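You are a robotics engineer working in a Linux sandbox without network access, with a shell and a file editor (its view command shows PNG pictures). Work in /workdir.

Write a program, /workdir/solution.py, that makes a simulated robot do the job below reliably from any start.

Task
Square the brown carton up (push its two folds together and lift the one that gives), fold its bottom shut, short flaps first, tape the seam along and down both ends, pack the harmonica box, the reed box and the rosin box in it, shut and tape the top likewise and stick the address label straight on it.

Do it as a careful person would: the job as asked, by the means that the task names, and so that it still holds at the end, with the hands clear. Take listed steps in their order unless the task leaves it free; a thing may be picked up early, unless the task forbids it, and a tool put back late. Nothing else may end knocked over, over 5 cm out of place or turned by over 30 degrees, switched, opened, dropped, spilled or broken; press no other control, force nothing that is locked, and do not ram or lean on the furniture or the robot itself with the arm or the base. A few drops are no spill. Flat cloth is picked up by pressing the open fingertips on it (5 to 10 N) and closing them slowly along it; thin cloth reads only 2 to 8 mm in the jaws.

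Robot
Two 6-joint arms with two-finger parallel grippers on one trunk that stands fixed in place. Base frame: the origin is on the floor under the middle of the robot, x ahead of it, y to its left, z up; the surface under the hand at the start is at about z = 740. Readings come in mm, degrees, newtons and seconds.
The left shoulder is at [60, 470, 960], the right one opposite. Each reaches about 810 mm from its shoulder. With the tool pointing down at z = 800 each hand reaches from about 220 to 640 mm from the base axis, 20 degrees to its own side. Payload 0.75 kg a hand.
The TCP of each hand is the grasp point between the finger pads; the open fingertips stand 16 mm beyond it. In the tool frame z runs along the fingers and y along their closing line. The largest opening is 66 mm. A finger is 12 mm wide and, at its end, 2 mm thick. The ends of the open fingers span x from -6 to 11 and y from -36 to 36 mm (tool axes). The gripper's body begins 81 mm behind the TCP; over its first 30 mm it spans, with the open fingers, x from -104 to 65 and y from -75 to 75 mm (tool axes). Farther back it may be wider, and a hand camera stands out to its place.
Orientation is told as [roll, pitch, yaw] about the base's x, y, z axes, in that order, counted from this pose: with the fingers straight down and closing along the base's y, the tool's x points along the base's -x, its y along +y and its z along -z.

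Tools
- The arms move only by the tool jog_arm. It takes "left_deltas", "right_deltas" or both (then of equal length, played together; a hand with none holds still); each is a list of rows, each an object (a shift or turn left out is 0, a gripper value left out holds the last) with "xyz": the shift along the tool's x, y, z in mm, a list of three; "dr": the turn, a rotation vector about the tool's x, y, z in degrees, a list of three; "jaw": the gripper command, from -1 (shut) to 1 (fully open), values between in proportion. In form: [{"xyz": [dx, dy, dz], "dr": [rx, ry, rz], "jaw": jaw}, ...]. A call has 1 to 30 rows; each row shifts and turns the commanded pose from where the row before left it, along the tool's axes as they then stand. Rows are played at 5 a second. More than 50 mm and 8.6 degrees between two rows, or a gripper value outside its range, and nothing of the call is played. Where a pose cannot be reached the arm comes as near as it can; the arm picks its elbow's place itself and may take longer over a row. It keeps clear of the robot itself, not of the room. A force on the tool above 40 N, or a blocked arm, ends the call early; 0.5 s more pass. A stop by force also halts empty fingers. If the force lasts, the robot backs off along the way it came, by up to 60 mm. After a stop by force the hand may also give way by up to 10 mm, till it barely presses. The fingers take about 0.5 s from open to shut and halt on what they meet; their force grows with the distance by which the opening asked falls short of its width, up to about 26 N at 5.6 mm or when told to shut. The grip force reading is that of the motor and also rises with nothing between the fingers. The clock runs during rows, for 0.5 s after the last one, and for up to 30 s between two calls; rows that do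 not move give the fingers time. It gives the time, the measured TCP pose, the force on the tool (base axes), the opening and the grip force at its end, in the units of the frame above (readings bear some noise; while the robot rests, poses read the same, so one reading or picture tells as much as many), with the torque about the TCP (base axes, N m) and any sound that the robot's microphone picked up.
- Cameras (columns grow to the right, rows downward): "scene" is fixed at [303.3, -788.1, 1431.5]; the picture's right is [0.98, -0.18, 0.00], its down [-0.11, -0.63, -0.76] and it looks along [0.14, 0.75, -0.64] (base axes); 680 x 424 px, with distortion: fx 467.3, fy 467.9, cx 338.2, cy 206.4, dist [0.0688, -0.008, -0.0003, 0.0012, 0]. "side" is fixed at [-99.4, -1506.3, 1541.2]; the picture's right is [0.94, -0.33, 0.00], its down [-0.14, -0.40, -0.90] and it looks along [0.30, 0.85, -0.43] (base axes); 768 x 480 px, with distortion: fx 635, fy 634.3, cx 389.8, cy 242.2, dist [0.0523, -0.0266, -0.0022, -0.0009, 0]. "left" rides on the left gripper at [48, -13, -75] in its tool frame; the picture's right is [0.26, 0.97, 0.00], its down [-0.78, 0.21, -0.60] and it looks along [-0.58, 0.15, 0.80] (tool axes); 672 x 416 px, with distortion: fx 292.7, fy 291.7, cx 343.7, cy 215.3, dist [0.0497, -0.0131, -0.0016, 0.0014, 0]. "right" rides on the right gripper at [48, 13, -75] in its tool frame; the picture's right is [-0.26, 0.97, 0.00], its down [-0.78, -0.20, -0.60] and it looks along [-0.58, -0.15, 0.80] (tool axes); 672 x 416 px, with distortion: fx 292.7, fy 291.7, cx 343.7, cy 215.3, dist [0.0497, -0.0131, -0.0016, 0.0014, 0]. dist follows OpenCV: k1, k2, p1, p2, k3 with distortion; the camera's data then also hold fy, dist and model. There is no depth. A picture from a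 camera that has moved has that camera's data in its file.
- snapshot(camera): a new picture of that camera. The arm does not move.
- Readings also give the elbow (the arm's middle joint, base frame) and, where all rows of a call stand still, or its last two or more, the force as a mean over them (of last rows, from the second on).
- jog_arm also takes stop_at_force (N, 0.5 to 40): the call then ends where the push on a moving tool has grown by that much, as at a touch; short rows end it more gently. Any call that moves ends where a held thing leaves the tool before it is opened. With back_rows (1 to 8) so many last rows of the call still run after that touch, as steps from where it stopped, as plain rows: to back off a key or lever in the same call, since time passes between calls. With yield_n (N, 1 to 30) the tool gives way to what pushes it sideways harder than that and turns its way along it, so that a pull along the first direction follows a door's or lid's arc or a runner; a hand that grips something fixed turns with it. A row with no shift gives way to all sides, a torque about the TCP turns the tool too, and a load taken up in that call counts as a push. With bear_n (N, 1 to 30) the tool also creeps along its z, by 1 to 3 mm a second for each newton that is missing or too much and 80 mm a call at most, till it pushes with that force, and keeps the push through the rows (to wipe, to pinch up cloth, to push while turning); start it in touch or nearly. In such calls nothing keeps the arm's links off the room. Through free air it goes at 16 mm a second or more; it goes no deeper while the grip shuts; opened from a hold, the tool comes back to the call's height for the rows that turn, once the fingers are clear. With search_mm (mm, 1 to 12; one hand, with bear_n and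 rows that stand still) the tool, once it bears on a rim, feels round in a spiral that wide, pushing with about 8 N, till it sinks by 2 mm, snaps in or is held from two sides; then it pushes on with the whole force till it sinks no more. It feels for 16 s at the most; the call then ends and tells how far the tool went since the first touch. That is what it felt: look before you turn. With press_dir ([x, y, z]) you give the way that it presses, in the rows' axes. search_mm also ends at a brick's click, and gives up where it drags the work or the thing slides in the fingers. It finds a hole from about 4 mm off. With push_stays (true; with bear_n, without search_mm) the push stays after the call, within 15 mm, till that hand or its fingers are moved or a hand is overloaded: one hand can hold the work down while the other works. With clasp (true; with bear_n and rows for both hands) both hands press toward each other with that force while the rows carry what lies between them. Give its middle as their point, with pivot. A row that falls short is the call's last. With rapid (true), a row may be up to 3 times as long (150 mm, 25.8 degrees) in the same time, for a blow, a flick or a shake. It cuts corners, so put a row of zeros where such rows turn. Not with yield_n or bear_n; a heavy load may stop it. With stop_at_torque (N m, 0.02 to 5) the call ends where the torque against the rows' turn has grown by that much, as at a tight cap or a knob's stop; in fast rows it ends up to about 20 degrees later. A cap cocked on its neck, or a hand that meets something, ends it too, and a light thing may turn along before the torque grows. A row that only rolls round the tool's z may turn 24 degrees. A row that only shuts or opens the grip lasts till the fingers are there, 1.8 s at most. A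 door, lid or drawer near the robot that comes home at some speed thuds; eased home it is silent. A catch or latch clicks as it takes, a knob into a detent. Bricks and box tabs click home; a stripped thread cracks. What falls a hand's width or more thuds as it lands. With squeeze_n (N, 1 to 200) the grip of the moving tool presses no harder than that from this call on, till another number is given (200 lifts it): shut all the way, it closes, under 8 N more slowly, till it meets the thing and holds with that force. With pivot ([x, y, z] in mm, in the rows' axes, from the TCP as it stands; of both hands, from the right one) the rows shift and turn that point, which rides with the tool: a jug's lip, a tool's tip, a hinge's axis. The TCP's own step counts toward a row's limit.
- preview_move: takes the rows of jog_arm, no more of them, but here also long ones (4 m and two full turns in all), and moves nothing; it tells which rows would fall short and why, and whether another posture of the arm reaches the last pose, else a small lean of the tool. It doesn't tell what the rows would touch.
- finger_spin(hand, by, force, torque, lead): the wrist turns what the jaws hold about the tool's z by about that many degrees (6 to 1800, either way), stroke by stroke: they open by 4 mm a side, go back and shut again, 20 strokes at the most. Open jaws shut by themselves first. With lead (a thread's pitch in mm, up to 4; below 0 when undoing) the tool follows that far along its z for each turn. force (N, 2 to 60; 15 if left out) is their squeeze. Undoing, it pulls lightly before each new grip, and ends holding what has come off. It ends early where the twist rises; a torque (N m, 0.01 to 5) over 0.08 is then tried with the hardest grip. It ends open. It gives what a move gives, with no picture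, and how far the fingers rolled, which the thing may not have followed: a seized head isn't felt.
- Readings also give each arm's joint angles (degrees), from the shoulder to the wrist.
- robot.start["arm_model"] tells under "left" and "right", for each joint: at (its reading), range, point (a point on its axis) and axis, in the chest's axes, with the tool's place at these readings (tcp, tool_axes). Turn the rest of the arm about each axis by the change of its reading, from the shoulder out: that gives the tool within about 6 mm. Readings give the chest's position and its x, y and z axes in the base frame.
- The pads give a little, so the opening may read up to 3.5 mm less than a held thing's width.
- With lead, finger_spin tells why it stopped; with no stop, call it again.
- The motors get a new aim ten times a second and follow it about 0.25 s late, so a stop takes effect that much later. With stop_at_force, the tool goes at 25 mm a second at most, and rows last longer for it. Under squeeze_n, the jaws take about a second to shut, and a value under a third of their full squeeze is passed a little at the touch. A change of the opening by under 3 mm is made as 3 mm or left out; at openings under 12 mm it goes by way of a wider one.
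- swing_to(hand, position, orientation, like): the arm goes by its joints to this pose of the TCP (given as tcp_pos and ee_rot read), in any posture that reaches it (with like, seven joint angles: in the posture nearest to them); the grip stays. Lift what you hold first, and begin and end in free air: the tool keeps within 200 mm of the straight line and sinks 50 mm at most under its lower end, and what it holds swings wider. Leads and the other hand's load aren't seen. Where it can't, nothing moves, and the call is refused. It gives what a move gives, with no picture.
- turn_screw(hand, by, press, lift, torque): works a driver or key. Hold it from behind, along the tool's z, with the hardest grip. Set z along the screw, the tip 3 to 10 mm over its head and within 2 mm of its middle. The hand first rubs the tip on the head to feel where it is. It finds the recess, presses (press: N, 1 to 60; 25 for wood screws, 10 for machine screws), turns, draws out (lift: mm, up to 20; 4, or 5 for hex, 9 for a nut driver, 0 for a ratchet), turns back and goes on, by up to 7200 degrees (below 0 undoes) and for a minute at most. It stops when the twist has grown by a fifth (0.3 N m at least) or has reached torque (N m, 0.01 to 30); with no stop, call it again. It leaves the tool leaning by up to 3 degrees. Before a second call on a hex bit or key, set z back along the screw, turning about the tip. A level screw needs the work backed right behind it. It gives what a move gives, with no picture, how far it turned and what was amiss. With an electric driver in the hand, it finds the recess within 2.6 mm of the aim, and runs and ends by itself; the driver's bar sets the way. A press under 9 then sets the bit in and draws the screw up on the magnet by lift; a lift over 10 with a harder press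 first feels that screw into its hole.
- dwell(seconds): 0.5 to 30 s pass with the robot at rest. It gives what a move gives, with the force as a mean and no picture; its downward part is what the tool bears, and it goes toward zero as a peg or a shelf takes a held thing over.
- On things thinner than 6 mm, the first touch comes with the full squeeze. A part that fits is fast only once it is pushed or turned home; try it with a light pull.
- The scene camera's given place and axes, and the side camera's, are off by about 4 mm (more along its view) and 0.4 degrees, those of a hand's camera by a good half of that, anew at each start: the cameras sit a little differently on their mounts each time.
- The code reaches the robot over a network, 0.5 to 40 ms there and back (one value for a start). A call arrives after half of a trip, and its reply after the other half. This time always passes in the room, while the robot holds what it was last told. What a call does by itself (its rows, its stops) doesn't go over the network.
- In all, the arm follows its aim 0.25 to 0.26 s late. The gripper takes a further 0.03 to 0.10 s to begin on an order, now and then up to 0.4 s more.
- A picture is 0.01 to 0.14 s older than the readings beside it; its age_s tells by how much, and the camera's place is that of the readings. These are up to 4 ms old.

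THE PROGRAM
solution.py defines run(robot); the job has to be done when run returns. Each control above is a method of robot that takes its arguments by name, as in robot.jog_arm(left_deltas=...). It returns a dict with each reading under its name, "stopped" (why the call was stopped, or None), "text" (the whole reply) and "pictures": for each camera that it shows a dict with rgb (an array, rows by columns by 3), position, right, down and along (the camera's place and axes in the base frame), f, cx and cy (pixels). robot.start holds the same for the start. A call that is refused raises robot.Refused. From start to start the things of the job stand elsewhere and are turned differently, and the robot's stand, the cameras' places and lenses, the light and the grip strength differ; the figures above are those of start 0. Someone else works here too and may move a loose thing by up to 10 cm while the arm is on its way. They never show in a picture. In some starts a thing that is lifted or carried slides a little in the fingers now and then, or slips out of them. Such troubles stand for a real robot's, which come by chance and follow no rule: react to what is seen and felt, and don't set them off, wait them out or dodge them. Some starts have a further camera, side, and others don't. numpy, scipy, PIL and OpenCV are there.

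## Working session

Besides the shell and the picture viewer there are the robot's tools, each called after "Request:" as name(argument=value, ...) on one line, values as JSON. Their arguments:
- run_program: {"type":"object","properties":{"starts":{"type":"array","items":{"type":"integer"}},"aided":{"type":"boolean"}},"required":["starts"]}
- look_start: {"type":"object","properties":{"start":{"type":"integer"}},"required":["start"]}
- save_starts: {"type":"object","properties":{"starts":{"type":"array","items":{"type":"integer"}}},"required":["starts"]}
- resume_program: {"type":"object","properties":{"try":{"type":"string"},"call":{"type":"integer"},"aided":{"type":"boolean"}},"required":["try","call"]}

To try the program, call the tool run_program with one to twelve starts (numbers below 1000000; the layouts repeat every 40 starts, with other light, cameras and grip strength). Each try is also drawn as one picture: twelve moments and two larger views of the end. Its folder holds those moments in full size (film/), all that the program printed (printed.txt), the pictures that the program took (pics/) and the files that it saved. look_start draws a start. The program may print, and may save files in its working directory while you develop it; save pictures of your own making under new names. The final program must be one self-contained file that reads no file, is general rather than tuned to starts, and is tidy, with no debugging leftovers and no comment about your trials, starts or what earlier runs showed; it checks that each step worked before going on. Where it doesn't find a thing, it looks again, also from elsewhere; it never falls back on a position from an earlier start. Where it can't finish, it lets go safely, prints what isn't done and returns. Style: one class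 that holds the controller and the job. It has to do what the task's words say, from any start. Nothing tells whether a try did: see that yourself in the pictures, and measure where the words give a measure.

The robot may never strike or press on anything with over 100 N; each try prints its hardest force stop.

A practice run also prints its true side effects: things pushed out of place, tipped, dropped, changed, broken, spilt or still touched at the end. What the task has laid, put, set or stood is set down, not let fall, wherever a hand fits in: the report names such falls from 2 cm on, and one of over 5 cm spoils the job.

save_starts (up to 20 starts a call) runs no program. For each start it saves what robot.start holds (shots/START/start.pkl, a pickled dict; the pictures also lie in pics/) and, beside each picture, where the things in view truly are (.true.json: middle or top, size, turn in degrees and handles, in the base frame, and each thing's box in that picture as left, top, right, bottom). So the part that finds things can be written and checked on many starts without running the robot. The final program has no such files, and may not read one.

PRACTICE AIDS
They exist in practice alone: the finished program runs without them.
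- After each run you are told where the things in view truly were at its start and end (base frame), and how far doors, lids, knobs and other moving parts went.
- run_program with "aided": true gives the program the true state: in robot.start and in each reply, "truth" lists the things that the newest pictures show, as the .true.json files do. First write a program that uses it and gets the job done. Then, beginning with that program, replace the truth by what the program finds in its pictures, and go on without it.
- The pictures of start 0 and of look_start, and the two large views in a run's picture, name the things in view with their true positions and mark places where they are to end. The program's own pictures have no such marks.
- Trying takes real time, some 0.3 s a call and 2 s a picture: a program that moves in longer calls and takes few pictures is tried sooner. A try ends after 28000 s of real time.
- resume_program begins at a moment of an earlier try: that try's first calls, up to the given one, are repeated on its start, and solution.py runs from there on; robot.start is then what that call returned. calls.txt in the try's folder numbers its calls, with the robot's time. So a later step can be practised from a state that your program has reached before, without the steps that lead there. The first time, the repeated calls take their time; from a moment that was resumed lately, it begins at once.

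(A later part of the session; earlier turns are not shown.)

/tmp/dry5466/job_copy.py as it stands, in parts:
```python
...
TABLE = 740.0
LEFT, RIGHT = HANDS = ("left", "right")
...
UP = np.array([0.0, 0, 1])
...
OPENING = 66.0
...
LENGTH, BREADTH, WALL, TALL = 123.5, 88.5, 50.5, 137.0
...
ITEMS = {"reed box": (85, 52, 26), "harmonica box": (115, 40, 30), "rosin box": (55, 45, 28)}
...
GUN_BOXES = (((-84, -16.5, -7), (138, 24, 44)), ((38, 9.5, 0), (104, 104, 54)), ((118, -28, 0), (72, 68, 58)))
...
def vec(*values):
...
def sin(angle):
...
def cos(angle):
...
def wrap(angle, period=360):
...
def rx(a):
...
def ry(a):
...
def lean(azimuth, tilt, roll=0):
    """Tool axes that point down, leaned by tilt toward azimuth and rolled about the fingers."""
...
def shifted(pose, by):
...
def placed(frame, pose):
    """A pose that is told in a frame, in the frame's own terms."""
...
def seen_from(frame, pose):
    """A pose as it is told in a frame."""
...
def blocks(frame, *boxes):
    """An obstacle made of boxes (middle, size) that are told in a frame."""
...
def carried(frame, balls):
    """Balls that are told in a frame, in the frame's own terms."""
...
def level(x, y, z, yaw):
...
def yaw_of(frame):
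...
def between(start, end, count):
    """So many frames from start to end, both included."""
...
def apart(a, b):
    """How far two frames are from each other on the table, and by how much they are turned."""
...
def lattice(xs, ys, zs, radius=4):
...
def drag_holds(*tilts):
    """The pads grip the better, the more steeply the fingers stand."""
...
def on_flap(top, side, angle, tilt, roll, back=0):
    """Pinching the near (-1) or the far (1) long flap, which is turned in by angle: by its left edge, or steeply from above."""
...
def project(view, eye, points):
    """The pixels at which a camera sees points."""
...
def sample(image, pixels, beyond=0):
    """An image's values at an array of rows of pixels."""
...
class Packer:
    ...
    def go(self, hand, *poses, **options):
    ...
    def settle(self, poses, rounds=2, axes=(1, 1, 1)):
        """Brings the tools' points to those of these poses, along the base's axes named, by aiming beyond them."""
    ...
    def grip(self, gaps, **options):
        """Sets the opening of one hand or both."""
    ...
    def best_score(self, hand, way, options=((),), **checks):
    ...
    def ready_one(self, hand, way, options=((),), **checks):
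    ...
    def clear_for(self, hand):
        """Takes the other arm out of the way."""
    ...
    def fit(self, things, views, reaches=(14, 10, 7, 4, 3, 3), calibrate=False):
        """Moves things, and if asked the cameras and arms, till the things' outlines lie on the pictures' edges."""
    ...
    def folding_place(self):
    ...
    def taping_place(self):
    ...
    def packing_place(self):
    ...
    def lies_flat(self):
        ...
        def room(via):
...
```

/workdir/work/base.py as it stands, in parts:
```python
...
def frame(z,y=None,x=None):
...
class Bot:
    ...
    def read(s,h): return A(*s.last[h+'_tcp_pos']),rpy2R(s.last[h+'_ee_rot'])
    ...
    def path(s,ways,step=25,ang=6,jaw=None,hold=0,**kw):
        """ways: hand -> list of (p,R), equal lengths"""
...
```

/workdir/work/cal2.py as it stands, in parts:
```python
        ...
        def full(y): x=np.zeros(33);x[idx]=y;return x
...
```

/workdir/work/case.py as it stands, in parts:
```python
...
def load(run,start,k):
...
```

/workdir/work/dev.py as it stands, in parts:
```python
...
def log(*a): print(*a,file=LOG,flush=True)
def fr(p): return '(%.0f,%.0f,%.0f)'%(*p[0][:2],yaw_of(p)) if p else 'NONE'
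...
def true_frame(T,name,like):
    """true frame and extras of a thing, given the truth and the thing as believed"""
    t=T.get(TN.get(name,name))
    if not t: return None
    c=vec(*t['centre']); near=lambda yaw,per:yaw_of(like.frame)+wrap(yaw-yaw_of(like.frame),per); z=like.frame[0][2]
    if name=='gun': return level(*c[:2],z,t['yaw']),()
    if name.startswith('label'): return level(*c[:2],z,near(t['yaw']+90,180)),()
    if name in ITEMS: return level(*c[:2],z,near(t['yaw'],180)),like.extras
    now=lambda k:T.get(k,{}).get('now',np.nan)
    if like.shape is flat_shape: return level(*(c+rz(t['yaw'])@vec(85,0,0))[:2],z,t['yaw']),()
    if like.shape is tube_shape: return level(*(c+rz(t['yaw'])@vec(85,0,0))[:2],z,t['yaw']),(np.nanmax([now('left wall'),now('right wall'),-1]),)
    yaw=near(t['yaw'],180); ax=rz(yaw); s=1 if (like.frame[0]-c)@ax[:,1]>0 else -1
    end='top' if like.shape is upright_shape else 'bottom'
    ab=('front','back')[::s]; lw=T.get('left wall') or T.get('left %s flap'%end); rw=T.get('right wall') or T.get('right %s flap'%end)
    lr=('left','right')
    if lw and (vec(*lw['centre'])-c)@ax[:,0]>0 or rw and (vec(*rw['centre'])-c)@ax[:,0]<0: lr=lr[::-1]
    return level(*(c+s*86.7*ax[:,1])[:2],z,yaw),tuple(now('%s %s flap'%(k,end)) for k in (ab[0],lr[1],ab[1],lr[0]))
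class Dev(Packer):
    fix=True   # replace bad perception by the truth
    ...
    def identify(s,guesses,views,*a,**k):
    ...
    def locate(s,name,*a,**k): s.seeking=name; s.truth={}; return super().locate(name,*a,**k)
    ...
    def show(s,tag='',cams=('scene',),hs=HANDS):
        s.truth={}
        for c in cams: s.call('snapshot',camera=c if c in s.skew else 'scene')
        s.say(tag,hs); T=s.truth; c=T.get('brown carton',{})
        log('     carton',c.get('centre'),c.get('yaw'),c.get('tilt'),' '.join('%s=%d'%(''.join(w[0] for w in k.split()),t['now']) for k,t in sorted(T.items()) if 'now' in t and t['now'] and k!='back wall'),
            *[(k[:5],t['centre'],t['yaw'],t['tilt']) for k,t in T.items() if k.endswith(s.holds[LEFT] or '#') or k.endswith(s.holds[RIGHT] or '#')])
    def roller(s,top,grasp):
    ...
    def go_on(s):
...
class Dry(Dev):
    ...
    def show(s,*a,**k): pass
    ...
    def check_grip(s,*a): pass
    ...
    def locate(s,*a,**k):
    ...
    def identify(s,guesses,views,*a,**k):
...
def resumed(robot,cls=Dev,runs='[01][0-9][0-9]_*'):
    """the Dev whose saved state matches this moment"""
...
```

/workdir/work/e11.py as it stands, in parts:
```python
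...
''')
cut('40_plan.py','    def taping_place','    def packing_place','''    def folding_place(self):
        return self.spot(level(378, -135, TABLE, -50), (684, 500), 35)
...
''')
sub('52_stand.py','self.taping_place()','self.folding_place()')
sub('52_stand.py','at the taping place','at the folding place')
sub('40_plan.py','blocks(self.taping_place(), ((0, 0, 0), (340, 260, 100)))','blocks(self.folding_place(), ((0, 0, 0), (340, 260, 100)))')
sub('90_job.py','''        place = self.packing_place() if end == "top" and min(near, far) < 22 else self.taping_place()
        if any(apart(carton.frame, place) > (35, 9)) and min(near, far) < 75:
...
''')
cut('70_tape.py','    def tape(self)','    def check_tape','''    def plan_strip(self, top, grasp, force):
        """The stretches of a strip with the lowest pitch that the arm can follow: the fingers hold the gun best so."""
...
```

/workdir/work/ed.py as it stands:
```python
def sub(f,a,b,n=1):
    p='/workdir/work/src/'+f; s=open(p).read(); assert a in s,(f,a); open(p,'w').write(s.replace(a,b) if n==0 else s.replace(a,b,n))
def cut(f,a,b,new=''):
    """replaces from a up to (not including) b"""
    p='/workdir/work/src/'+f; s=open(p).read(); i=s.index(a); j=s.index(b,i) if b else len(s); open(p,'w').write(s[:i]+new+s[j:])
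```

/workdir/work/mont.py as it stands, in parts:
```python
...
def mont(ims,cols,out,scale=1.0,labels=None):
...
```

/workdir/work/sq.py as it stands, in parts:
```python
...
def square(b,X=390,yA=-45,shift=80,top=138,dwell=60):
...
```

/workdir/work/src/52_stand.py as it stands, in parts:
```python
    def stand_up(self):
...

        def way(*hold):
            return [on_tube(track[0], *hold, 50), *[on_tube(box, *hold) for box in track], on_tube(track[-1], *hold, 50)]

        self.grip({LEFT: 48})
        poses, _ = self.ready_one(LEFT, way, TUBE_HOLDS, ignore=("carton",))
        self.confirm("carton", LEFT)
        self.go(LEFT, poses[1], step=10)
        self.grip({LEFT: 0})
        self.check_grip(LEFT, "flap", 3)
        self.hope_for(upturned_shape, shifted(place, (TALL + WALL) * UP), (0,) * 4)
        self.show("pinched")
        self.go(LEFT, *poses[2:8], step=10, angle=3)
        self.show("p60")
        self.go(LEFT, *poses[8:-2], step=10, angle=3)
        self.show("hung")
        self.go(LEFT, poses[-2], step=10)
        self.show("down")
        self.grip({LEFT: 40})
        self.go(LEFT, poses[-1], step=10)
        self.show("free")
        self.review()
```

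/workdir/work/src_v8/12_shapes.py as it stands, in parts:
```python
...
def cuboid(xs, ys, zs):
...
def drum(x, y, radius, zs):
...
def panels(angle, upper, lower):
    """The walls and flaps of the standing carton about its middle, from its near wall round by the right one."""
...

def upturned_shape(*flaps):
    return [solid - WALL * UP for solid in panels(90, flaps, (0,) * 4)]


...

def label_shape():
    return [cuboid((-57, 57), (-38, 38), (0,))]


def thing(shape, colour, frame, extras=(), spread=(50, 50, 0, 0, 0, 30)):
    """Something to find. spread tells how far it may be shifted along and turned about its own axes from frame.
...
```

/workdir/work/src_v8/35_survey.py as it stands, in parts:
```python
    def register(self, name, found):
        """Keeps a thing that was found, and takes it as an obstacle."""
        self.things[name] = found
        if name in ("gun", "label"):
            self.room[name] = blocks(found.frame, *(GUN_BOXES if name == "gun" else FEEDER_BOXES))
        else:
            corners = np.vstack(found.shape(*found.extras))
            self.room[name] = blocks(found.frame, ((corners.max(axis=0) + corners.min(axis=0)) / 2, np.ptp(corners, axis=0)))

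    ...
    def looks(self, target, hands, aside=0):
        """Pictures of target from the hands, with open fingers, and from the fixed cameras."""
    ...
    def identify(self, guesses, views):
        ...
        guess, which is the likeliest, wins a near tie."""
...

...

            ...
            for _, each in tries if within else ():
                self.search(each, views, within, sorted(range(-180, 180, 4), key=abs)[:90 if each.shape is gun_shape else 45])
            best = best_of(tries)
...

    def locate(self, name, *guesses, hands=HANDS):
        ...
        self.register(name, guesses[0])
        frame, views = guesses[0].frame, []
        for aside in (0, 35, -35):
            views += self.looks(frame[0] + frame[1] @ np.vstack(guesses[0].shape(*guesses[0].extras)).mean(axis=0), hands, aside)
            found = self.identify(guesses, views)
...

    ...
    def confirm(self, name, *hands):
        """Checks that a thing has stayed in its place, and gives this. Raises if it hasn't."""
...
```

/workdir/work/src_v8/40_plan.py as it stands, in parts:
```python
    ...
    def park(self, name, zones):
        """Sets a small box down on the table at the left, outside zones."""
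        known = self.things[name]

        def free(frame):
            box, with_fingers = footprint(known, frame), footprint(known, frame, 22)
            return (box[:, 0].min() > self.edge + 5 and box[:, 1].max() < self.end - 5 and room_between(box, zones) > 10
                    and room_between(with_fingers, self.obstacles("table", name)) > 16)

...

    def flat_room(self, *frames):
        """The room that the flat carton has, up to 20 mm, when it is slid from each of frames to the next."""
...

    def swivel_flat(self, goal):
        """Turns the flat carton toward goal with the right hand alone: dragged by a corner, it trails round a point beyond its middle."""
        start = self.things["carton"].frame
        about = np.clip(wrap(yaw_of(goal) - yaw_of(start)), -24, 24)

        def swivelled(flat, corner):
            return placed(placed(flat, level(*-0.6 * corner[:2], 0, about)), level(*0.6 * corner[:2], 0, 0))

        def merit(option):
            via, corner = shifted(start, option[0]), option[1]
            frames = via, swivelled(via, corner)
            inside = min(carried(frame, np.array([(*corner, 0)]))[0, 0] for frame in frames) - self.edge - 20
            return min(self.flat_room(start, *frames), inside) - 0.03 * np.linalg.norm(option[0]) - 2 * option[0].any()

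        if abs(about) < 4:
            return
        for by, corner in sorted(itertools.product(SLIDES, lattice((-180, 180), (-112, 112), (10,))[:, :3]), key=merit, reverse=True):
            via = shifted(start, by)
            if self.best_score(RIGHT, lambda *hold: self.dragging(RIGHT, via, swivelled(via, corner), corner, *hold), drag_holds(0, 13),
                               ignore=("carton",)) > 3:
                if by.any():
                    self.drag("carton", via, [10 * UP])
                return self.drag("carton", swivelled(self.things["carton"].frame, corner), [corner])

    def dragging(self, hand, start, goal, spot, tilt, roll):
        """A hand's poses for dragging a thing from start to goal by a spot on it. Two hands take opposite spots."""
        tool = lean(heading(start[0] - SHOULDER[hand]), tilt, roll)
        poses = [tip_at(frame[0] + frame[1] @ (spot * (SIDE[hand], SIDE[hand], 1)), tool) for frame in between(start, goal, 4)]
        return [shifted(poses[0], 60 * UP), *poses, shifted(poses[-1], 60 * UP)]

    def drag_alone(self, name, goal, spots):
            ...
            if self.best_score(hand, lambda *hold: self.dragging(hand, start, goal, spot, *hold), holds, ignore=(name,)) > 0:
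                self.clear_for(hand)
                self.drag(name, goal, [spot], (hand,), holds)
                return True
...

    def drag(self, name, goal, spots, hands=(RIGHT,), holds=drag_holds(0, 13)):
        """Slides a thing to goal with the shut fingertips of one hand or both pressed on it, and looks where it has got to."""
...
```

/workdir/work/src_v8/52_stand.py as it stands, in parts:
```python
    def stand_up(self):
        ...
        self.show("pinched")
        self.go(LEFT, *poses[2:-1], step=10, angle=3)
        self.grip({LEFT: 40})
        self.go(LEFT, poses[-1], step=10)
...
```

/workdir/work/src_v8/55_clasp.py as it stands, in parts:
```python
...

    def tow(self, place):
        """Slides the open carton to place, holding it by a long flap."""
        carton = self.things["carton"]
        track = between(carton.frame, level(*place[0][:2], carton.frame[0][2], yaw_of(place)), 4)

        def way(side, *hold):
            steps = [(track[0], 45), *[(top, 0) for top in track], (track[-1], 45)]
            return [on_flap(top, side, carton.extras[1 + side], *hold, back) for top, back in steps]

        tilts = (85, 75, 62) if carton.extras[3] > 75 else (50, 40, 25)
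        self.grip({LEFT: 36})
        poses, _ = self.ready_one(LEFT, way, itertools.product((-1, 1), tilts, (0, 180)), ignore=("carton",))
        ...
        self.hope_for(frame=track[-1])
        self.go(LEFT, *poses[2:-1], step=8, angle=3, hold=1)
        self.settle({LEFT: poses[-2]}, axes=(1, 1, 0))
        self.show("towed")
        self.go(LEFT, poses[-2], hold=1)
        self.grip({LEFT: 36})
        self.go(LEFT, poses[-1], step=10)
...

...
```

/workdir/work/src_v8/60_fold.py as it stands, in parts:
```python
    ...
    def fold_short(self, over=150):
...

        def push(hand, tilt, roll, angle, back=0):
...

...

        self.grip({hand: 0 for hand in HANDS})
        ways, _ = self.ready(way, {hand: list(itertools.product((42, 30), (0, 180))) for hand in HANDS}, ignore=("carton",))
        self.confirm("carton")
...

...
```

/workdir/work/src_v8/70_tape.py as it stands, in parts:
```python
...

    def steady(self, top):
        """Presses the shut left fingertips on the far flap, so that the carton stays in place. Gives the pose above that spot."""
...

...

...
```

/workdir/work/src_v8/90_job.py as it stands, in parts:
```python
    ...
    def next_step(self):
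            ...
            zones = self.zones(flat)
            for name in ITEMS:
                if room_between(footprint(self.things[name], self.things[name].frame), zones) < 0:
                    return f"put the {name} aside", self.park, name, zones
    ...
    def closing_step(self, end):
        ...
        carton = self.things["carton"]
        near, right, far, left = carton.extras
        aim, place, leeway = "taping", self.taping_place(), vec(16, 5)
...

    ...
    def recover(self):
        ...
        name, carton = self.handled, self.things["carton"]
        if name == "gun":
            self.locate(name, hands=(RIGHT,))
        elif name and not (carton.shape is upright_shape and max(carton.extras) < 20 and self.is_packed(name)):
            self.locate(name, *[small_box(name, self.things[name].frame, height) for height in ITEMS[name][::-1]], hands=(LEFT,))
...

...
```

View /workdir/work/c1.png

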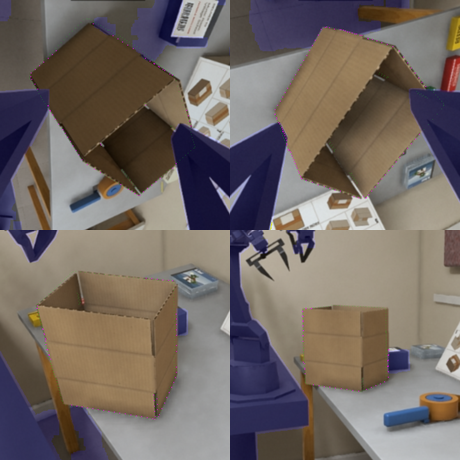

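```bash
cd /workdir; python3 - <<'E'
import sys; sys.path.insert(0,'work')
from ed import *
sub('12_shapes.py','''def upturned_shape(*flaps):
    return [solid - WALL * UP for solid in panels(90, flaps, (0,) * 4)]
''','''def upturned_shape(near, right, far, left, shear=0):
    """The carton with its bottom up. Till its short flaps are folded, its walls may be out of square."""
    return [solid - (85 * sin(shear), 0, WALL) for solid in panels(90 - shear, (near, right, far, left), (0,) * 4)]
''')
sub('52_stand.py','(0,) * 4)\n','(0,) * 5)\n')
sub('52_stand.py','''        self.go(LEFT, *poses[2:8], step=10, angle=3)
        self.show("p60")
        self.go(LEFT, *poses[8:-2], step=10, angle=3)
        self.show("hung")
        self.go(LEFT, poses[-2], step=10)
        self.show("down")
''','''        self.go(LEFT, *poses[2:-1], step=10, angle=3)
''')
cut('55_clasp.py','    def tow(self, place):','        tilts =','''    def tow(self, place):
        """Takes the open carton to place by a long flap. While its walls can shear it is lifted, so that they spring square."""
        carton = self.things["carton"]
        track = between(carton.frame, level(*place[0][:2], carton.frame[0][2], yaw_of(place)), 4)
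        lift = 25 * UP * len(carton.extras[4:])

        def way(side, *hold):
            steps = [(track[0], 45), (track[0], 0), *[(shifted(top, lift), 0) for top in track], (track[-1], 0), (track[-1], 45)]
            return [on_flap(top, side, carton.extras[1 + side], *hold, back) for top, back in steps]

''')
sub('55_clasp.py','''poses[2:-1], step=8, angle=3, hold=1)
        self.settle({LEFT: poses[-2]}, axes=(1, 1, 0))
        self.show("towed")
        self.go(LEFT, poses[-2], hold=1)
''','''poses[2:-2], step=8, angle=3, hold=1)
        self.settle({LEFT: poses[-3]}, axes=(1, 1, 0))
        self.show("towed")
        self.go(LEFT, poses[-2], step=8, hold=1)
''')
cut('90_job.py','        near, right, far, left = carton.extras','        for name in ITEMS:\n            if end ==','''        near, right, far, left, *shear = carton.extras
        aim, place, leeway = "taping", self.taping_place(), vec(16, 5, 3.5)
        if min(near, far) < 22:
            aim, place, leeway = "folding", self.packing_place() if end == "top" else self.folding_place(), vec(35, 9, 3.5)
        moving = f"move the carton for {aim} its {end}"
        leeway *= 0.15 if self.cramped else 1.6 if moving in self.done else 1
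        if any(vec(*apart(carton.frame, place), abs(sum(shear))) > leeway) and min(near, far) < 75:
            return moving, self.tow, place
''')
sub('60_fold.py','''        def way(*hold):
            return [shifted(push(*hold, 0, 15), 45 * UP), push(*hold, 0, 12),''','''        def way(hand, rise, *own):
            hold = hand, *own
            return [shifted(push(*hold, 0, 25 - rise / 5), rise * UP), push(*hold, 0, 12),''')
sub('60_fold.py','itertools.product((42, 30), (0, 180))) for hand in HANDS}','itertools.product((45, 10), (42, 30), (0, 180))) for hand in HANDS}')
s=open('work/dev.py').read()
s=s.replace("for k in (ab[0],lr[1],ab[1],lr[0]))\n","for k in (ab[0],lr[1],ab[1],lr[0]))+(90-np.nanmax([now('left wall'),now('right wall'),-1]),)*(len(like.extras)-4)\n")
open('work/dev.py','w').write(s)
E
cd work; python3 - <<'E'
from case import *
for k in (13,15,16,21):
    b,V,G,c=load('075',12,k); g=G[0]; g=thing(upturned_shape,'brown',g.frame,(0,)*5); tf=true_frame(c['truth'],c['name'],g)
    b.fit([g],V); print(k,fr(g.frame),g.extras.round(1),'%.2f'%g.agreement,fr(tf[0]),vec(*tf[1]))
E
```

```text
13 (410,-105,-47) [-0.6  3.   2.3  0.2  1.8] 0.69 (405,-107,-47) [ 0.   0.  -1.4 -0.   1.6]
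15 (411,-103,-47) [-1.5  0.6  2.4  0.4  1.8] 0.59 (405,-107,-47) [ 0.   0.  -1.4 -0.   1.6]
16 (411,-109,-48) [-0.5  2.7  2.3  0.4  3.7] 0.65 (404,-108,-47) [ 0.   0.   1.  -0.   3.4]
21 (415,-112,-47) [-0.7  2.2  2.5  1.   7.2] 0.66 (403,-106,-47) [ 0.   0.   1.2 -0.   7.3]
```

```bash
cd /workdir; grep -v "chosen\|^     carton" runs/074_start39/log.txt | cut -c1-190 | head -70
```

```text
== s1 #0 t=0 20:55 look the table over
SURVEY t=109 edge 220.0 400.0 off [-0.1  0.2 -0.1  0.  -1.1 -1.9] [-1.7  0.1  0.   6.4  0.6  3.2] real 125
    survey carton flat_s (371,-228,-172) [] err [2.1 2.7 0.1] [] a0.85 tilt 0 
    survey reed box  (233,4,-86)  err [1.2 2.6 0. ]  a0.89 tilt 0 
    survey harmonica box  (336,187,72)  err [ 0.4  2.7 -0.3]  a0.92 tilt 0 
    survey rosin box  (426,149,-77)  err [1.  2.2 0.3]  a0.78 tilt 0 
    survey gun  (364,-636,10)  err [1.2 4.2 0.2]  a0.76 tilt 0 
    survey label  (470,20,-0)  err [1.4 2.3 0.1]  a0.98 tilt 0 
== s2 #41 t=109 20:57 put the reed box aside
    case1/2 reed box  (233,4,-86)  err [ 2.5  2.5 -2.7]  a0.84 tilt 0 
dragged #50 L p[ 341  470 1100] e[ 0 -1  4] F[2 0 1] g65.9 R p[256   7 781] e[-5  6  8] F[-5 -9  7] g0.0
    case2/3 reed box  (254,4,-86)  err [ 0.1  0.  -1.3]  a0.91 tilt 0 
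   reed box left [ 0.  0. -1.] score 1
    case3/3 reed box  (254,4,-86)  err [-1.3  1.  -0.5]  a0.82 tilt 0 
    case4/3 reed box  (254,4,-86)  err [-0.   0.9 -0.5]  a0.77 tilt 0 
gripped #72 L p[255   4 763] e[-1  4 -2] F[0 1 3] g51.2 R p[ 348 -473 1095] e[-3 -2 -1] F[1 0 0] g65.9
down #79 L p[269 300 765] e[-2  2 -1] F[2 1 4] g51.2 R p[ 348 -473 1095] e[-3 -2 -1] F[1 1 1] g65.9
== s3 #83 t=180 20:58 put the harmonica box aside
   harmonica box left [ 0.  0. -1.] score 28
    case5/3 harmonica box  (336,187,72)  err [ 1.2  1.1 -0.4]  a0.84 tilt 0 
    case6/3 harmonica box  (386,240,72)  err [-9.5 -9.6 -0.5]  a0.93 tilt 0 BAD
   TROUBLE the harmonica box has moved
== s4 #93 t=192 20:58 recover
    case7/4 carton (373,-226,-172) [] a0.58 no truth
    case8/3 harmonica box  (395,250,71)  err [1.5 3.  0.4]  a0.84 tilt 0 
== s5 #105 t=207 20:59 put the harmonica box aside
   harmonica box left [ 0.  0. -1.] score 28
    case9/3 harmonica box  (395,250,71)  err [1.7 1.3 0.6]  a0.89 tilt 0 
    case10/3 harmonica box  (395,250,71)  err [1.3 1.1 0.5]  a0.89 tilt 0 
gripped #121 L p[394 255 761] e[-2  1 -1] F[-2 -1  5] g39.4 R p[ 354 -472 1094] e[ 3  0 -2] F[-1  1 -1] g65.9
down #128 L p[393 301 766] e[0 2 1] F[ 1 -1  2] g39.4 R p[ 354 -472 1094] e[ 3  0 -1] F[ 0  1 -1] g65.9
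== s6 #132 t=244 21:00 put the rosin box aside
   rosin box left [ 0.2  0.  -1. ] score 28
    case11/3 rosin box  (426,149,-77)  err [-0.1  1.4  0.4]  a0.92 tilt 0 
    case12/3 rosin box  (426,149,-77)  err [-0.3  2.2  0.3]  a0.93 tilt 0 
gripped #148 L p[424 155 763] e[-3  1 -2] F[ 0 -1  2] g44.2 R p[ 353 -473 1096] e[ 2 -2  0] F[ 0  1 -1] g65.9
down #155 L p[497 280 768] e[0 1 3] F[1 0 3] g44.2 R p[ 353 -473 1097] e[ 2 -2  1] F[0 0 0] g65.9
== s7 #159 t=277 21:00 slide the flat carton clear
    case13/2 carton flat_s (371,-228,-172) [] err [1.2 2.4 0. ] [] a0.79 tilt 0 
dragged #167 L p[501 278 829] e[ 4 -1  4] F[ 2 -2 -1] g65.9 R p[ 405 -315  769] e[2 7 8] F[3 5 4] g0.0
    case14/4 carton (402,-313,-165) [] a0.74 no truth
    case15/2 carton (402,-312,-165) [] a0.78 no truth
dragged #184 L p[ 262  -96 1014] e[-5  0  4] F[ 1 -2 -1] g65.9 R p[426 -87 765] e[10 -2  7] F[3 1 2] g0.0
    case16/4 carton (339,-275,-147) [] a0.69 no truth
    case17/2 carton (339,-274,-146) [] a0.78 no truth
dragged #202 L p[ 220  -37 1012] e[0 1 2] F[ 1 -2  0] g65.9 R p[ 402 -337  769] e[5 4 7] F[1 0 7] g0.0
    case18/4 carton (400,-338,-154) [] a0.80 no truth
    case19/2 carton (400,-338,-154) [] a0.79 no truth
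dragged #221 L p[ 263  -94 1014] e[4 1 5] F[-1  3  0] g65.9 R p[ 592 -217  763] e[ 12 -13   9] F[9 0 6] g0.0
    case20/4 carton (394,-273,-139) [] a0.78 no truth
    case21/2 carton (392,-273,-138) [] a0.80 no truth
dragged #238 L p[ 243  -38 1010] e[0 2 0] F[ 1 -4  0] g65.9 R p[ 350 -346  769] e[5 8 7] F[4 6 7] g0.0
    case22/4 carton (347,-348,-138) [] a0.72 no truth
    case23/2 carton (347,-346,-138) [] a0.81 no truth
dragged #254 L p[ 218  -92 1014] e[-1  1  4] F[-1  3 -1] g65.9 R p[ 501 -183  763] e[ 6 -2  7] F[-1 -3  7] g0.0
    case24/4 carton (314,-271,-122) [] a0.76 no truth
    case25/2 carton (314,-270,-122) [] a0.80 no truth
dragged #272 L p[ 186  -32 1009] e[ 0 -1 -1] F[ 1 -3  0] g65.9 R p[ 407 -287  769] e[ 6 10  8] F[6 6 6] g0.0
    case26/4 carton (407,-289,-122) [] a0.77 no truth
   WHY right (array([-180., -112.,   10.]), 13, -90) ['q4 -16..-6 q5 28..48 q6 -62..-38 q3>85 q2<41 shelf -6 first 39', 'q4 163..173 q5 -48..-28 q6 117..141 q3>85 q2<41 shelf -6 first 39']
   WHY right (array([-180., -112.,   10.]), 13, 180) ['q4 -16..-6 q5 28..47 q6 -152..-128 q3>85 q2<40 shelf -2 first 40', 'q4 163..173 q5 -47..-28 q6 27..51 q3>85 q2<40 shelf -2 first 40']
   WHY right (array([-180., -112.,   10.]), 13, 90) ['q4 -16..-6 q5 28..47 q6 116..140 q3>85 q2<41 shelf -4 first 39', 'q4 163..173 q5 -47..-28 q6 -63..-39 q3>85 q2<41 shelf -4 first 39']
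   TROUBLE there is no room or reach for the next move
== s8 #281 t=482 21:04 recover
    case27/4 carton (406,-288,-122) [] a0.82 no truth
== s9 #291 t=493 21:04 slide the flat carton clear
   WHY right (array([-180., -112.,   10.]), 13, -90) ['q4 -16..-6 q5 28..48 q6 -62..-38 q3>85 q2<41 shelf -7 first 38', 'q4 163..173 q5 -48..-28 q6 117..141 q3>85 q2<41 shelf -7 first 38']
   WHY right (array([-180., -112.,   10.]), 13, 180) ['q4 -16..-6 q5 28..47 q6 -152..-128 q3>85 q2<40 other -3 first 40', 'q4 163..173 q5 -47..-28 q6 27..51 q3>85 q2<40 other -3 first 40']
   WHY right (array([-180., -112.,   10.]), 13, 90) ['q4 -16..-6 q5 28..47 q6 116..140 q3>85 q2<41 shelf -5 first 38', 'q4 163..173 q5 -47..-28 q6 -63..-39 q3>85 q2<41 shelf -5 first 38']
   TROUBLE there is no room or reach for the next move
```

```bash
cd /workdir; python3 - <<'E'
import sys; sys.path.insert(0,'work')
from ed import *
cut('40_plan.py','    def swivel_flat(self, goal):','    def dragging(','''    def swivel_flat(self, goal):
        """Turns the flat carton toward goal with the right hand alone: dragged by a corner, it trails round a point beyond its middle."""
        about = np.clip(wrap(yaw_of(goal) - yaw_of(self.things["carton"].frame)), -24, 24)

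        def swivelled(flat, corner):
            return placed(placed(flat, level(*-0.6 * corner[:2], 0, about)), level(*0.6 * corner[:2], 0, 0))

        def merit(option):
            start = self.things["carton"].frame
            via, corner = shifted(start, option[0]), option[1]
            frames = via, swivelled(via, corner)
            inside = min(carried(frame, np.array([(*corner, 0)]))[0, 0] for frame in frames) - self.edge - 20
            return min(self.flat_room(start, *frames), inside) - 0.03 * np.linalg.norm(option[0]) - 2 * option[0].any()

        def best(slides, least):
            for by, corner in sorted(itertools.product(slides, lattice((-180, 180), (-112, 112), (10,))[:, :3]), key=merit, reverse=True):
                via = shifted(self.things["carton"].frame, by)
                if self.best_score(RIGHT, lambda *hold: self.dragging(RIGHT, via, swivelled(via, corner), corner, *hold),
                                   drag_holds(0, 13), ignore=("carton",)) > least:
                    return by.any(), via, corner
            raise RuntimeError("no corner of the carton is within reach")

        if abs(about) > 4:
            slid, via, corner = best(SLIDES, 10)
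            if slid:
                self.drag("carton", via, [10 * UP])
                _, via, corner = best([0 * UP], 0)
            self.drag("carton", swivelled(via, corner), [corner])

''')
sub('40_plan.py','''                self.clear_for(hand)
                self.drag(name''','''                self.drag(name''')
sub('40_plan.py','''        known = self.things[name]
        self.grip({hand: 0 for hand in hands})
''','''        known = self.things[name]
        if len(hands) == 1:
            self.clear_for(*hands)
        self.grip({hand: 0 for hand in hands})
''')
E
grep -v "chosen\|^     carton" runs/074_start17/log.txt | cut -c1-170 | tail -42 | head -24; ls runs/074_start17/case*.pkl | tail -3
```

```text
    case76/3 gun NOT FOUND
    case77/6 gun NOT FOUND
    case78/9 gun NOT FOUND
   TROUBLE the gun isn't found
== s28 #812 t=1584 21:23 recover
    case79/4 carton uprigh (385,-138,-43) [90.2 90.1 90.3 90.2] err [-0.6 -1.5  0.4] [-0. -0. -0. -0.] a0.77 tilt 90 
    case80/3 gun NOT FOUND
    case81/6 gun NOT FOUND
    case82/9 gun NOT FOUND
   TROUBLE the gun isn't found
== s29 #832 t=1620 21:24 recover
    case83/4 carton uprigh (385,-138,-43) [90.2 90.1 90.3 90.2] err [-0.7 -1.8  0.5] [-0. -0. -0. -0.] a0.77 tilt 90 
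    case84/3 gun NOT FOUND
    case85/6 gun NOT FOUND
    case86/9 gun NOT FOUND
   TROUBLE the gun isn't found
== s30 #852 t=1656 21:24 recover
    case87/4 carton uprigh (385,-138,-43) [90.2 90.1 90.3 90.2] err [-0.6 -1.7  0.4] [-0. -0. -0. -0.] a0.77 tilt 90 
    case88/3 gun NOT FOUND
    case89/6 gun NOT FOUND
    case90/9 gun NOT FOUND
   TROUBLE the gun isn't found
== s31 #872 t=1692 21:25 recover
    case91/4 carton uprigh (385,-138,-43) [90.2 90.1 90.3 90.2] err [-0.6 -1.7  0.4] [-0. -0. -0. -0.] a0.77 tilt 90 
runs/074_start17/case100.pkl
runs/074_start17/case101.pkl
runs/074_start17/case102.pkl
```

```bash
cd /workdir/work; grep -n "== s\|STOP\|TROUBLE" ../runs/074_start17/log.txt | sed -n 20,30p | cut -c1-170; python3 - <<'E'
from case import *
b,V,G,c=load('074',17,77); print(c['truth'].get('blue tape gun'),[v.camera for v in V]); t=c['truth']['blue tape gun']
ims=[]
for v in V:
    u=project(v,b.eye(v),vec(t['centre']))[0]; r=110 if v.camera in HANDS else 70
    u=np.clip(u,r,np.array(v.rgb.shape[1::-1])-r).astype(int); ims.append(cv2.resize(v.rgb[u[1]-r:u[1]+r,u[0]-r:u[0]+r],(330,330)))
mont(ims,3,'c1.png',1)
E
```

```text
234:== s20 #597 t=1182 21:15 move the carton for taping its top
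242:== s21 #619 t=1218 21:15 tape the top
277:  STOP #685 stopped in row 24 (right hand): the held thing left the tool; the commanded pose is now the measured one
280:   TROUBLE a move was stopped: stopped in row 24 (right hand): the held thing left the tool; the commanded pose is now the measured one
281:== s22 #685 t=1351 21:18 recover
291:   TROUBLE the gun isn't found
292:== s23 #712 t=1401 21:19 recover
302:   TROUBLE the gun isn't found
303:== s24 #732 t=1438 21:20 recover
313:   TROUBLE the gun isn't found
314:== s25 #752 t=1474 21:21 recover
{'name': 'blue tape gun', 'centre': [435.0, -649.0, 768.0], 'size': [307.0, 125.0, 58.0], 'yaw': 30.0, 'tilt': 174, 'foot_top_z': [725.0, 810.0], 'handles': [[346.0, -681.0, 761.0]]} ['right', 'scene', 'side', 'right', 'scene', 'side']
```

View /workdir/work/c1.png

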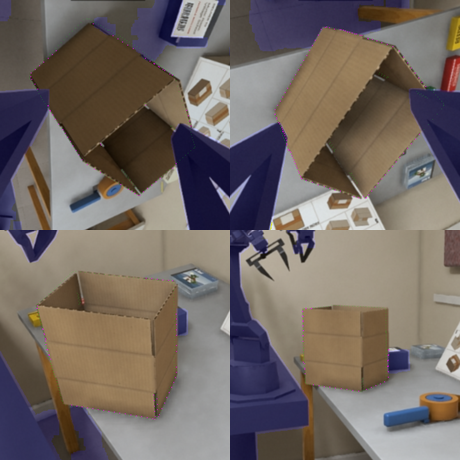

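```bash
cd /workdir/work; python3 - <<'E'
from case import *
b,V,G,c=load('074',17,77); t=c['truth']['blue tape gun']
ims=[]
for v in V:
    u=project(v,b.eye(v),vec(t['centre']))[0]; r=110 if v.camera in HANDS else 70
    u=np.clip(u,r,np.array(v.rgb.shape[1::-1])-r).astype(int); ims.append(cv2.resize(v.rgb[u[1]-r:u[1]+r,u[0]-r:u[0]+r],(330,330)))
mont(ims,3,'/workdir/work/c2.png',1)
E
sed -n 268,282p ../runs/074_start17/log.txt | cut -c1-250
```

```text
   chosen ('left', (-45, 60, 0)) score 26
   heard ['rip', 'rip', 'rip', 'rip', 'rip']
  SOUND #679 heard: rip, rip, snap, rip
   heard ['rip', 'rip', 'snap', 'rip']
second #680 L p[413 -77 860] e[  7 -15  48] F[ 0 -1 24] g0.0 R p[177  58 893] e[-18   7  -3] F[-6 14 -7] g21.9
     carton [444.0, -75.0, 792.0] -43.0 90 btf=90 fbf=90 ftf=90 ltf=90 lw=88 rtf=90 rw=88 ('blue ', [206.0, 27.0, 892.0], -43.0, 90)
     roller [-129.5   -0.1  -45.2] heard 14 {'rip', 'snap'}
  SOUND #682 heard: snap
   chosen ('right', ()) score 18
  STOP #685 stopped in row 24 (right hand): the held thing left the tool; the commanded pose is now the measured one
  SOUND #685 heard: thud
   WHY right () ['q4 81..94 q5 34..34 q6 40..55 q3>131 q2<21 table 15 first 59', 'q4 -98..-85 q5 -34..-34 q6 -139..-124 q3>131 q2<21 table 16 first 59']
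   TROUBLE a move was stopped: stopped in row 24 (right hand): the held thing left the tool; the commanded pose is now the measured one
== s22 #685 t=1351 21:18 recover
   chosen ('left', (-62.91505663796556, 48, 470, 0)) score 30
```

View /workdir/work/c2.png

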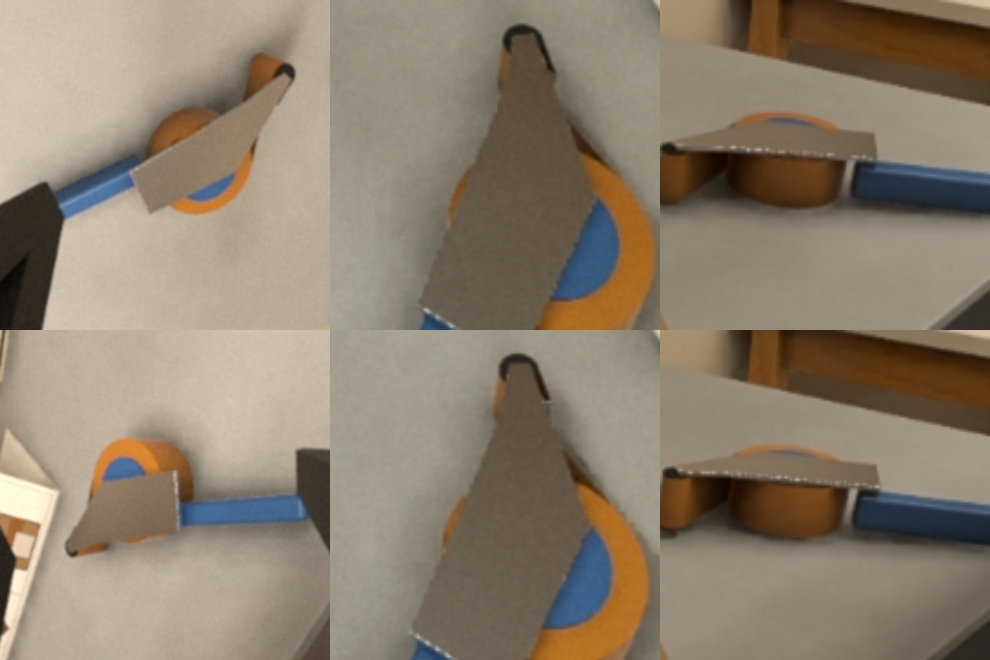

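```bash
cd /workdir/work; python3 - <<'E'
from case import *
b,V,G,c=load('074',17,77); t=c['truth']['blue tape gun']
F=level(*t['centre'],t['yaw']); F=(F[0],F[1]@ry(-4.3))
ims=[]
for v,z in ((V[0],28),(V[1],28),(V[3],28)):
    xs,ys=np.arange(-180,180,.5),np.arange(90,-90,-.5)
    P=np.stack(np.meshgrid(xs,ys),2).reshape(-1,2); P=np.column_stack([P,np.full(len(P),z)])
    im=sample(v.rgb,project(v,b.eye(v),F[0]+P@F[1].T).reshape(len(ys),len(xs),2)).copy()
    for x in range(-150,151,25): cv2.line(im,(2*(x+180),0),(2*(x+180),360),(0,255*(x%50==0),0),1)
    for y in range(-75,76,25): cv2.line(im,(0,2*(90-y)),(720,2*(90-y)),(0,255*(y%50==0),0),1)
    ims.append(im)
mont(ims,1,'/workdir/work/c2.png',0.9)
E
```

```text
(no output)
```

View /workdir/work/c2.png

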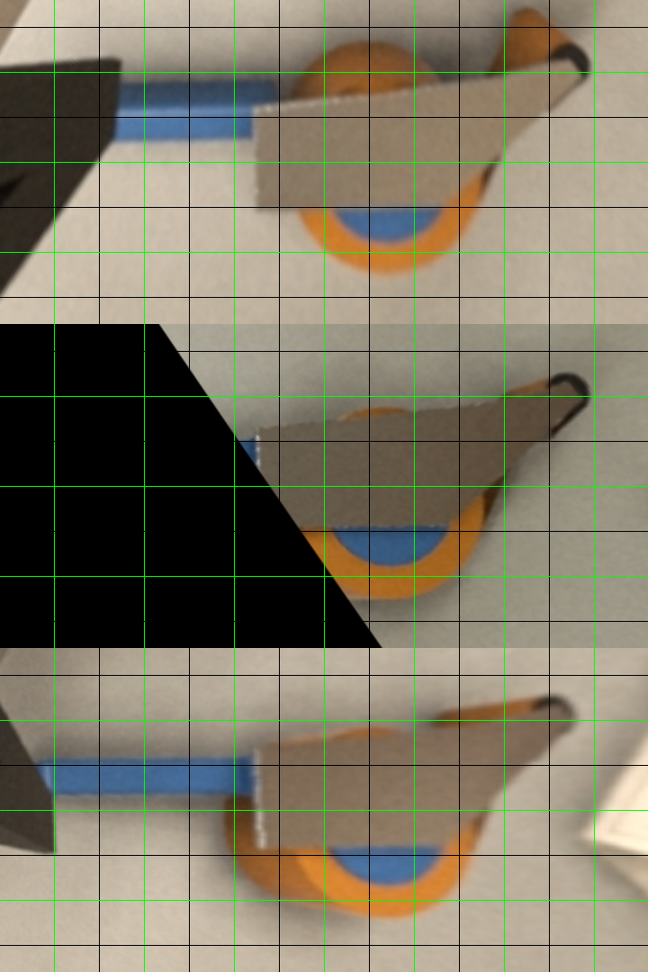

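```bash
cd /workdir; python3 - <<'E'
import sys; sys.path.insert(0,'work')
from ed import *
sub('12_shapes.py','def label_shape():','''def overturned_shape():
    """The blue parts of the tape gun when it has fallen on its roll, so that its side plate hides most of the hub."""
    solids = cuboid((-153, -30), (6.5, 26.5), (-14, 14)), np.minimum(drum(38, -9.5, 36, (25,)), (99, -24, 99))
    return [solid @ ry(-4.3).T for solid in solids]


def label_shape():''')
sub('35_survey.py','''            self.room[name] = blocks(found.frame, *(GUN_BOXES''','''            frame = found.frame[0], found.frame[1] @ rx(180 * (found.shape is overturned_shape))
            self.room[name] = blocks(frame, *(GUN_BOXES''')
sub('35_survey.py','if each.shape is gun_shape else 45','if each.colour == "blue" else 45')
sub('35_survey.py','''        frame, views = guesses[0].frame, []
''','''        frame, views = guesses[0].frame, []
        middle = frame[0] + frame[1] @ np.mean([solid.mean(axis=0) for solid in guesses[0].shape(*guesses[0].extras)], axis=0)
''')
sub('35_survey.py','self.looks(frame[0] + frame[1] @ np.vstack(guesses[0].shape(*guesses[0].extras)).mean(axis=0), hands, aside)','self.looks(middle, hands, aside)')
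sub('70_tape.py','    def steady(self, top):','''    def locate_gun(self, frame):
        self.locate("gun", *[thing(shape, "blue", frame) for shape in (gun_shape, overturned_shape)], hands=(RIGHT,))

    def right_gun(self):
        """Lifts the overturned gun by its handle's end till it hangs, turns it about, and lays it at its place on its other side."""
        self.handled, gun = "gun", self.things["gun"].frame
        aloft = vec(380, self.home[0][1], TABLE + 345)

        def way(tilt, roll, about):
            grasp = placed(gun, (vec(-125, 16.5, -4), lean(0, tilt, roll)))
            turning = [(aloft, lean(yaw_of(gun) + share * wrap(yaw_of(self.home) - yaw_of(gun)), 0, roll + share * about))
                       for share in np.linspace(0, 1, 5)]
            arc = [placed(self.home, (vec(150 - 275 * sin(a), -16.5, 250 * cos(a) + 2), lean(0, 30, roll + 180))) for a in range(0, 91, 15)]
            return [shifted(grasp, 70 * UP), grasp, placed(shifted(gun, 230 * UP), seen_from(level(-60, 0, 0, 0), seen_from(gun, grasp))),
                    *turning, shifted(arc[0], 50 * UP), *arc, shifted(arc[-1], 70 * UP)]

        self.clear_for(RIGHT)
        self.grip({RIGHT: OPENING})
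        _, hold = self.ready_one(RIGHT, way, itertools.product((0, 25, -25), (0, 180), (180, -180)), ignore=("gun",), gap=50)
        gun = self.confirm("gun", RIGHT)
        poses = way(*hold)
        self.go(RIGHT, poses[1], step=8)
        self.settle({RIGHT: poses[1]})
        self.grip({RIGHT: 0}, squeeze_n=200)
        self.check_grip(RIGHT, "gun", 23)
        self.show("gripped", ("scene", "side"))
        self.go(RIGHT, *poses[2:4], step=10)
        self.show("hangs", ("scene", "side"))
        self.go(RIGHT, *poses[4:9], step=10)
        self.show("turned", ("scene", "side"))
        self.go(RIGHT, *poses[9:12], step=10)
        self.show("30", ("scene", "side"))
        self.go(RIGHT, *poses[12:-1], step=10)
        self.show("laid", ("scene", "side"))
        self.grip({RIGHT: 50})
        self.go(RIGHT, poses[-1], step=10)
        self.locate_gun(self.home)

    def steady(self, top):''')
sub('90_job.py','''        if name == "gun":
            self.locate(name, hands=(RIGHT,))
''','''        if name == "gun":
            self.locate_gun(self.things[name].frame)
''')
sub('90_job.py','''        carton = self.things["carton"]
        if self.lies_flat():
            flat =''','''        carton = self.things["carton"]
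        if self.things["gun"].shape is overturned_shape:
            return "turn the gun back over", self.right_gun
        if self.lies_flat():
            flat =''')
s=open('work/dev.py').read()
s=s.replace("if k.endswith(s.holds[LEFT] or '#') or k.endswith(s.holds[RIGHT] or '#')]","if k.endswith(s.holds[LEFT] or '#') or k.endswith(s.holds[RIGHT] or s.handled or '#')]")
open('work/dev.py','w').write(s)
E
cd work; python3 - <<'E'
from case import *
for run,st,k in (('074',17,76),('074',17,77),('074',17,78)):
    b,V,G,c=load(run,st,k); t=c['truth']['blue tape gun']
    gs=[thing(sh,'blue',G[0].frame) for sh in (gun_shape,overturned_shape)]
    r=b.identify(gs,V); print(k,fr(G[0].frame),r and (r.shape.__name__,fr(r.frame),'%.2f'%r.agreement),t['centre'],t['yaw'])
n=0
for f in sorted(glob.glob('/workdir/runs/074_start*/case*.pkl')):
    c=pickle.load(open(f,'rb'))
    if c['name']=='gun' and 'spread' not in c and c['truth'].get('blue tape gun',{}).get('tilt',99)<10 and hash(f)%4==0 and n<10:
        n+=1; st=int(f.split('start')[1].split('/')[0]); b,V,G,c=load('074',st,int(f[-7:-4]))
        gs=[thing(sh,'blue',G[0].frame) for sh in (gun_shape,overturned_shape)]
        for g in gs: b.fit([g],V)
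        print(st,len(V),['%.2f'%g.agreement for g in gs])
E
```

```text
76 (445,-639,12) ('overturned_shape', '(435,-649,32)', '0.68') [439.0, -653.0, 767.0] 31.0
77 (445,-639,12) ('overturned_shape', '(434,-646,31)', '0.56') [435.0, -649.0, 768.0] 30.0
78 (445,-639,12) ('overturned_shape', '(433,-646,31)', '0.57') [433.0, -648.0, 767.0] 30.0
10 3 ['0.72', '0.23']
15 3 ['0.72', '0.22']
16 3 ['0.88', '0.25']
17 3 ['0.74', '0.16']
18 3 ['0.73', '0.21']
18 3 ['0.73', '0.17']
18 3 ['0.78', '0.23']
3 3 ['0.78', '0.19']
6 3 ['0.55', '0.19']
6 3 ['0.70', '0.22']
```

```bash
cd /workdir; python3 - <<'E'
import sys; sys.path.insert(0,'work')
from ed import *
sub('70_tape.py','placed(shifted(gun, 230 * UP), seen_from(level(-60, 0, 0, 0), seen_from(gun, grasp))),','shifted(grasp, gun[1] @ (60, 0, 230)),')
E
cat > solution.py <<'E'
import sys; sys.path.insert(0,'/workdir/work')
from dev import *
def run(robot):
    b=resumed(robot); home=b.home; g=b.things['gun']
    conf=b.confirm
    b.confirm=lambda name,*h: placed(conf(name,*h),level(0,-33,9,0))
    b.home=placed(home,level(-20,33,-4,15))
    try: b.right_gun()
    except RuntimeError as e: log('TROUBLE',e)
    del b.confirm; b.home=home
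    b.stop_at='the carton'; b.go_on()
E
grep -n "== s2" runs/074_start12/log.txt | head -1
```

```text
9:== s2 #41 t=108 20:57 put the reed box aside
```

Request:
resume_program(try="074_start12", call=41, aided=true)

```text
start 12: the program ran to its end; ended at 328 s after 145 calls; force stops 0; side effects: none; picture: runs/076_start12/film.png
truly, at the start (base frame, mm): brown carton middle [490.0, -165.0, 742.0], turned -90.0 degrees; harmonica box middle [390.0, 198.0, 755.0], turned 37.0 degrees; brown carton inside top [445.0, -165.0, 828.0], turned -90.0 degrees; reed box middle [483.0, 76.0, 753.0], turned 9.0 degrees; rosin box middle [496.0, 236.0, 754.0], turned 71.0 degrees; address label middle [620.0, 70.0, 815.0], turned -90.0 degrees; brown carton left bottom flap middle [400.0, -130.0, 749.0], turned to 0.0 degrees (shut 90.0, open 0.0); brown carton front bottom flap middle [396.0, -165.0, 742.0], turned to 0.0 degrees (shut 90.0, open 0.0); brown carton left wall middle [490.0, -130.0, 749.0], turned to 2.0 degrees (shut 90.0, open 0.0); brown carton back bottom flap middle [396.0, -335.0, 752.0], turned to 0.0 degrees (shut 90.0, open 0.0); brown carton right bottom flap middle [400.0, -370.0, 745.0], turned to -0.0 degrees (shut 90.0, open 0.0); brown carton back wall middle [490.0, -335.0, 752.0], turned to 178.0 degrees (shut 90.0, open 0.0); brown carton left top flap middle [580.0, -130.0, 749.0], turned to 0.0 degrees (shut 90.0, open 0.0); brown carton front top flap middle [584.0, -165.0, 742.0], turned to 0.0 degrees (shut 90.0, open 0.0); label feeder middle [646.0, 70.0, 777.0], turned -90.0 degrees; brown carton right wall middle [490.0, -370.0, 745.0], turned to 2.0 degrees (shut 90.0, open 0.0)
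truly, at the end (base frame, mm): brown carton middle [400.0, -161.0, 742.0], turned -93.0 degrees; harmonica box middle [486.0, 340.0, 755.0], turned 0.0 degrees; brown carton inside top [356.0, -158.0, 828.0], turned -93.0 degrees; reed box middle [356.0, 338.0, 753.0], turned 180.0 degrees; rosin box middle [537.0, 248.0, 754.0], turned 180.0 degrees; address label middle [620.0, 70.0, 815.0], turned -90.0 degrees; brown carton left bottom flap middle [312.0, -121.0, 749.0], turned to 0.0 degrees (shut 90.0, open 0.0); brown carton left wall middle [402.0, -126.0, 749.0], turned to 2.0 degrees (shut 90.0, open 0.0); brown carton back bottom flap middle [298.0, -325.0, 752.0], turned to 0.0 degrees (shut 90.0, open 0.0); brown carton right bottom flap middle [300.0, -361.0, 745.0], turned to -0.0 degrees (shut 90.0, open 0.0); brown carton front bottom flap middle [307.0, -156.0, 742.0], turned to 0.0 degrees (shut 90.0, open 0.0); brown carton left top flap middle [492.0, -130.0, 749.0], turned to 0.0 degrees (shut 90.0, open 0.0); brown carton back wall middle [391.0, -330.0, 752.0], turned to 178.0 degrees (shut 90.0, open 0.0); brown carton right wall middle [389.0, -366.0, 745.0], turned to 2.0 degrees (shut 90.0, open 0.0); label feeder middle [646.0, 70.0, 777.0], turned -90.0 degrees; brown carton front top flap middle [494.0, -166.0, 742.0], turned to 0.0 degrees (shut 90.0, open 0.0)
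truly, parts that move: brown carton left bottom flap turns from 90 (shut) to 0 (open) degrees: 0 at the start, 0 to 0 on the way, 0 at the end; brown carton front bottom flap turns from 90 (shut) to 0 (open) degrees: 0 at the start, 0 to 0 on the way, 0 at the end; brown carton left wall turns from 90 (shut) to 0 (open) degrees: 2 at the start, 2 to 2 on the way, 2 at the end; brown carton back bottom flap turns from 90 (shut) to 0 (open) degrees: 0 at the start, 0 to 0 on the way, 0 at the end; brown carton right bottom flap turns from 90 (shut) to 0 (open) degrees: -0 at the start, -0 to -0 on the way, -0 at the end; brown carton back wall turns from 90 (shut) to 0 (open) degrees: 178 at the start, 178 to 178 on the way, 178 at the end; brown carton left top flap turns from 90 (shut) to 0 (open) degrees: 0 at the start, 0 to 0 on the way, 0 at the end; brown carton front top flap turns from 90 (shut) to 0 (open) degrees: 0 at the start, 0 to 0 on the way, 0 at the end
```

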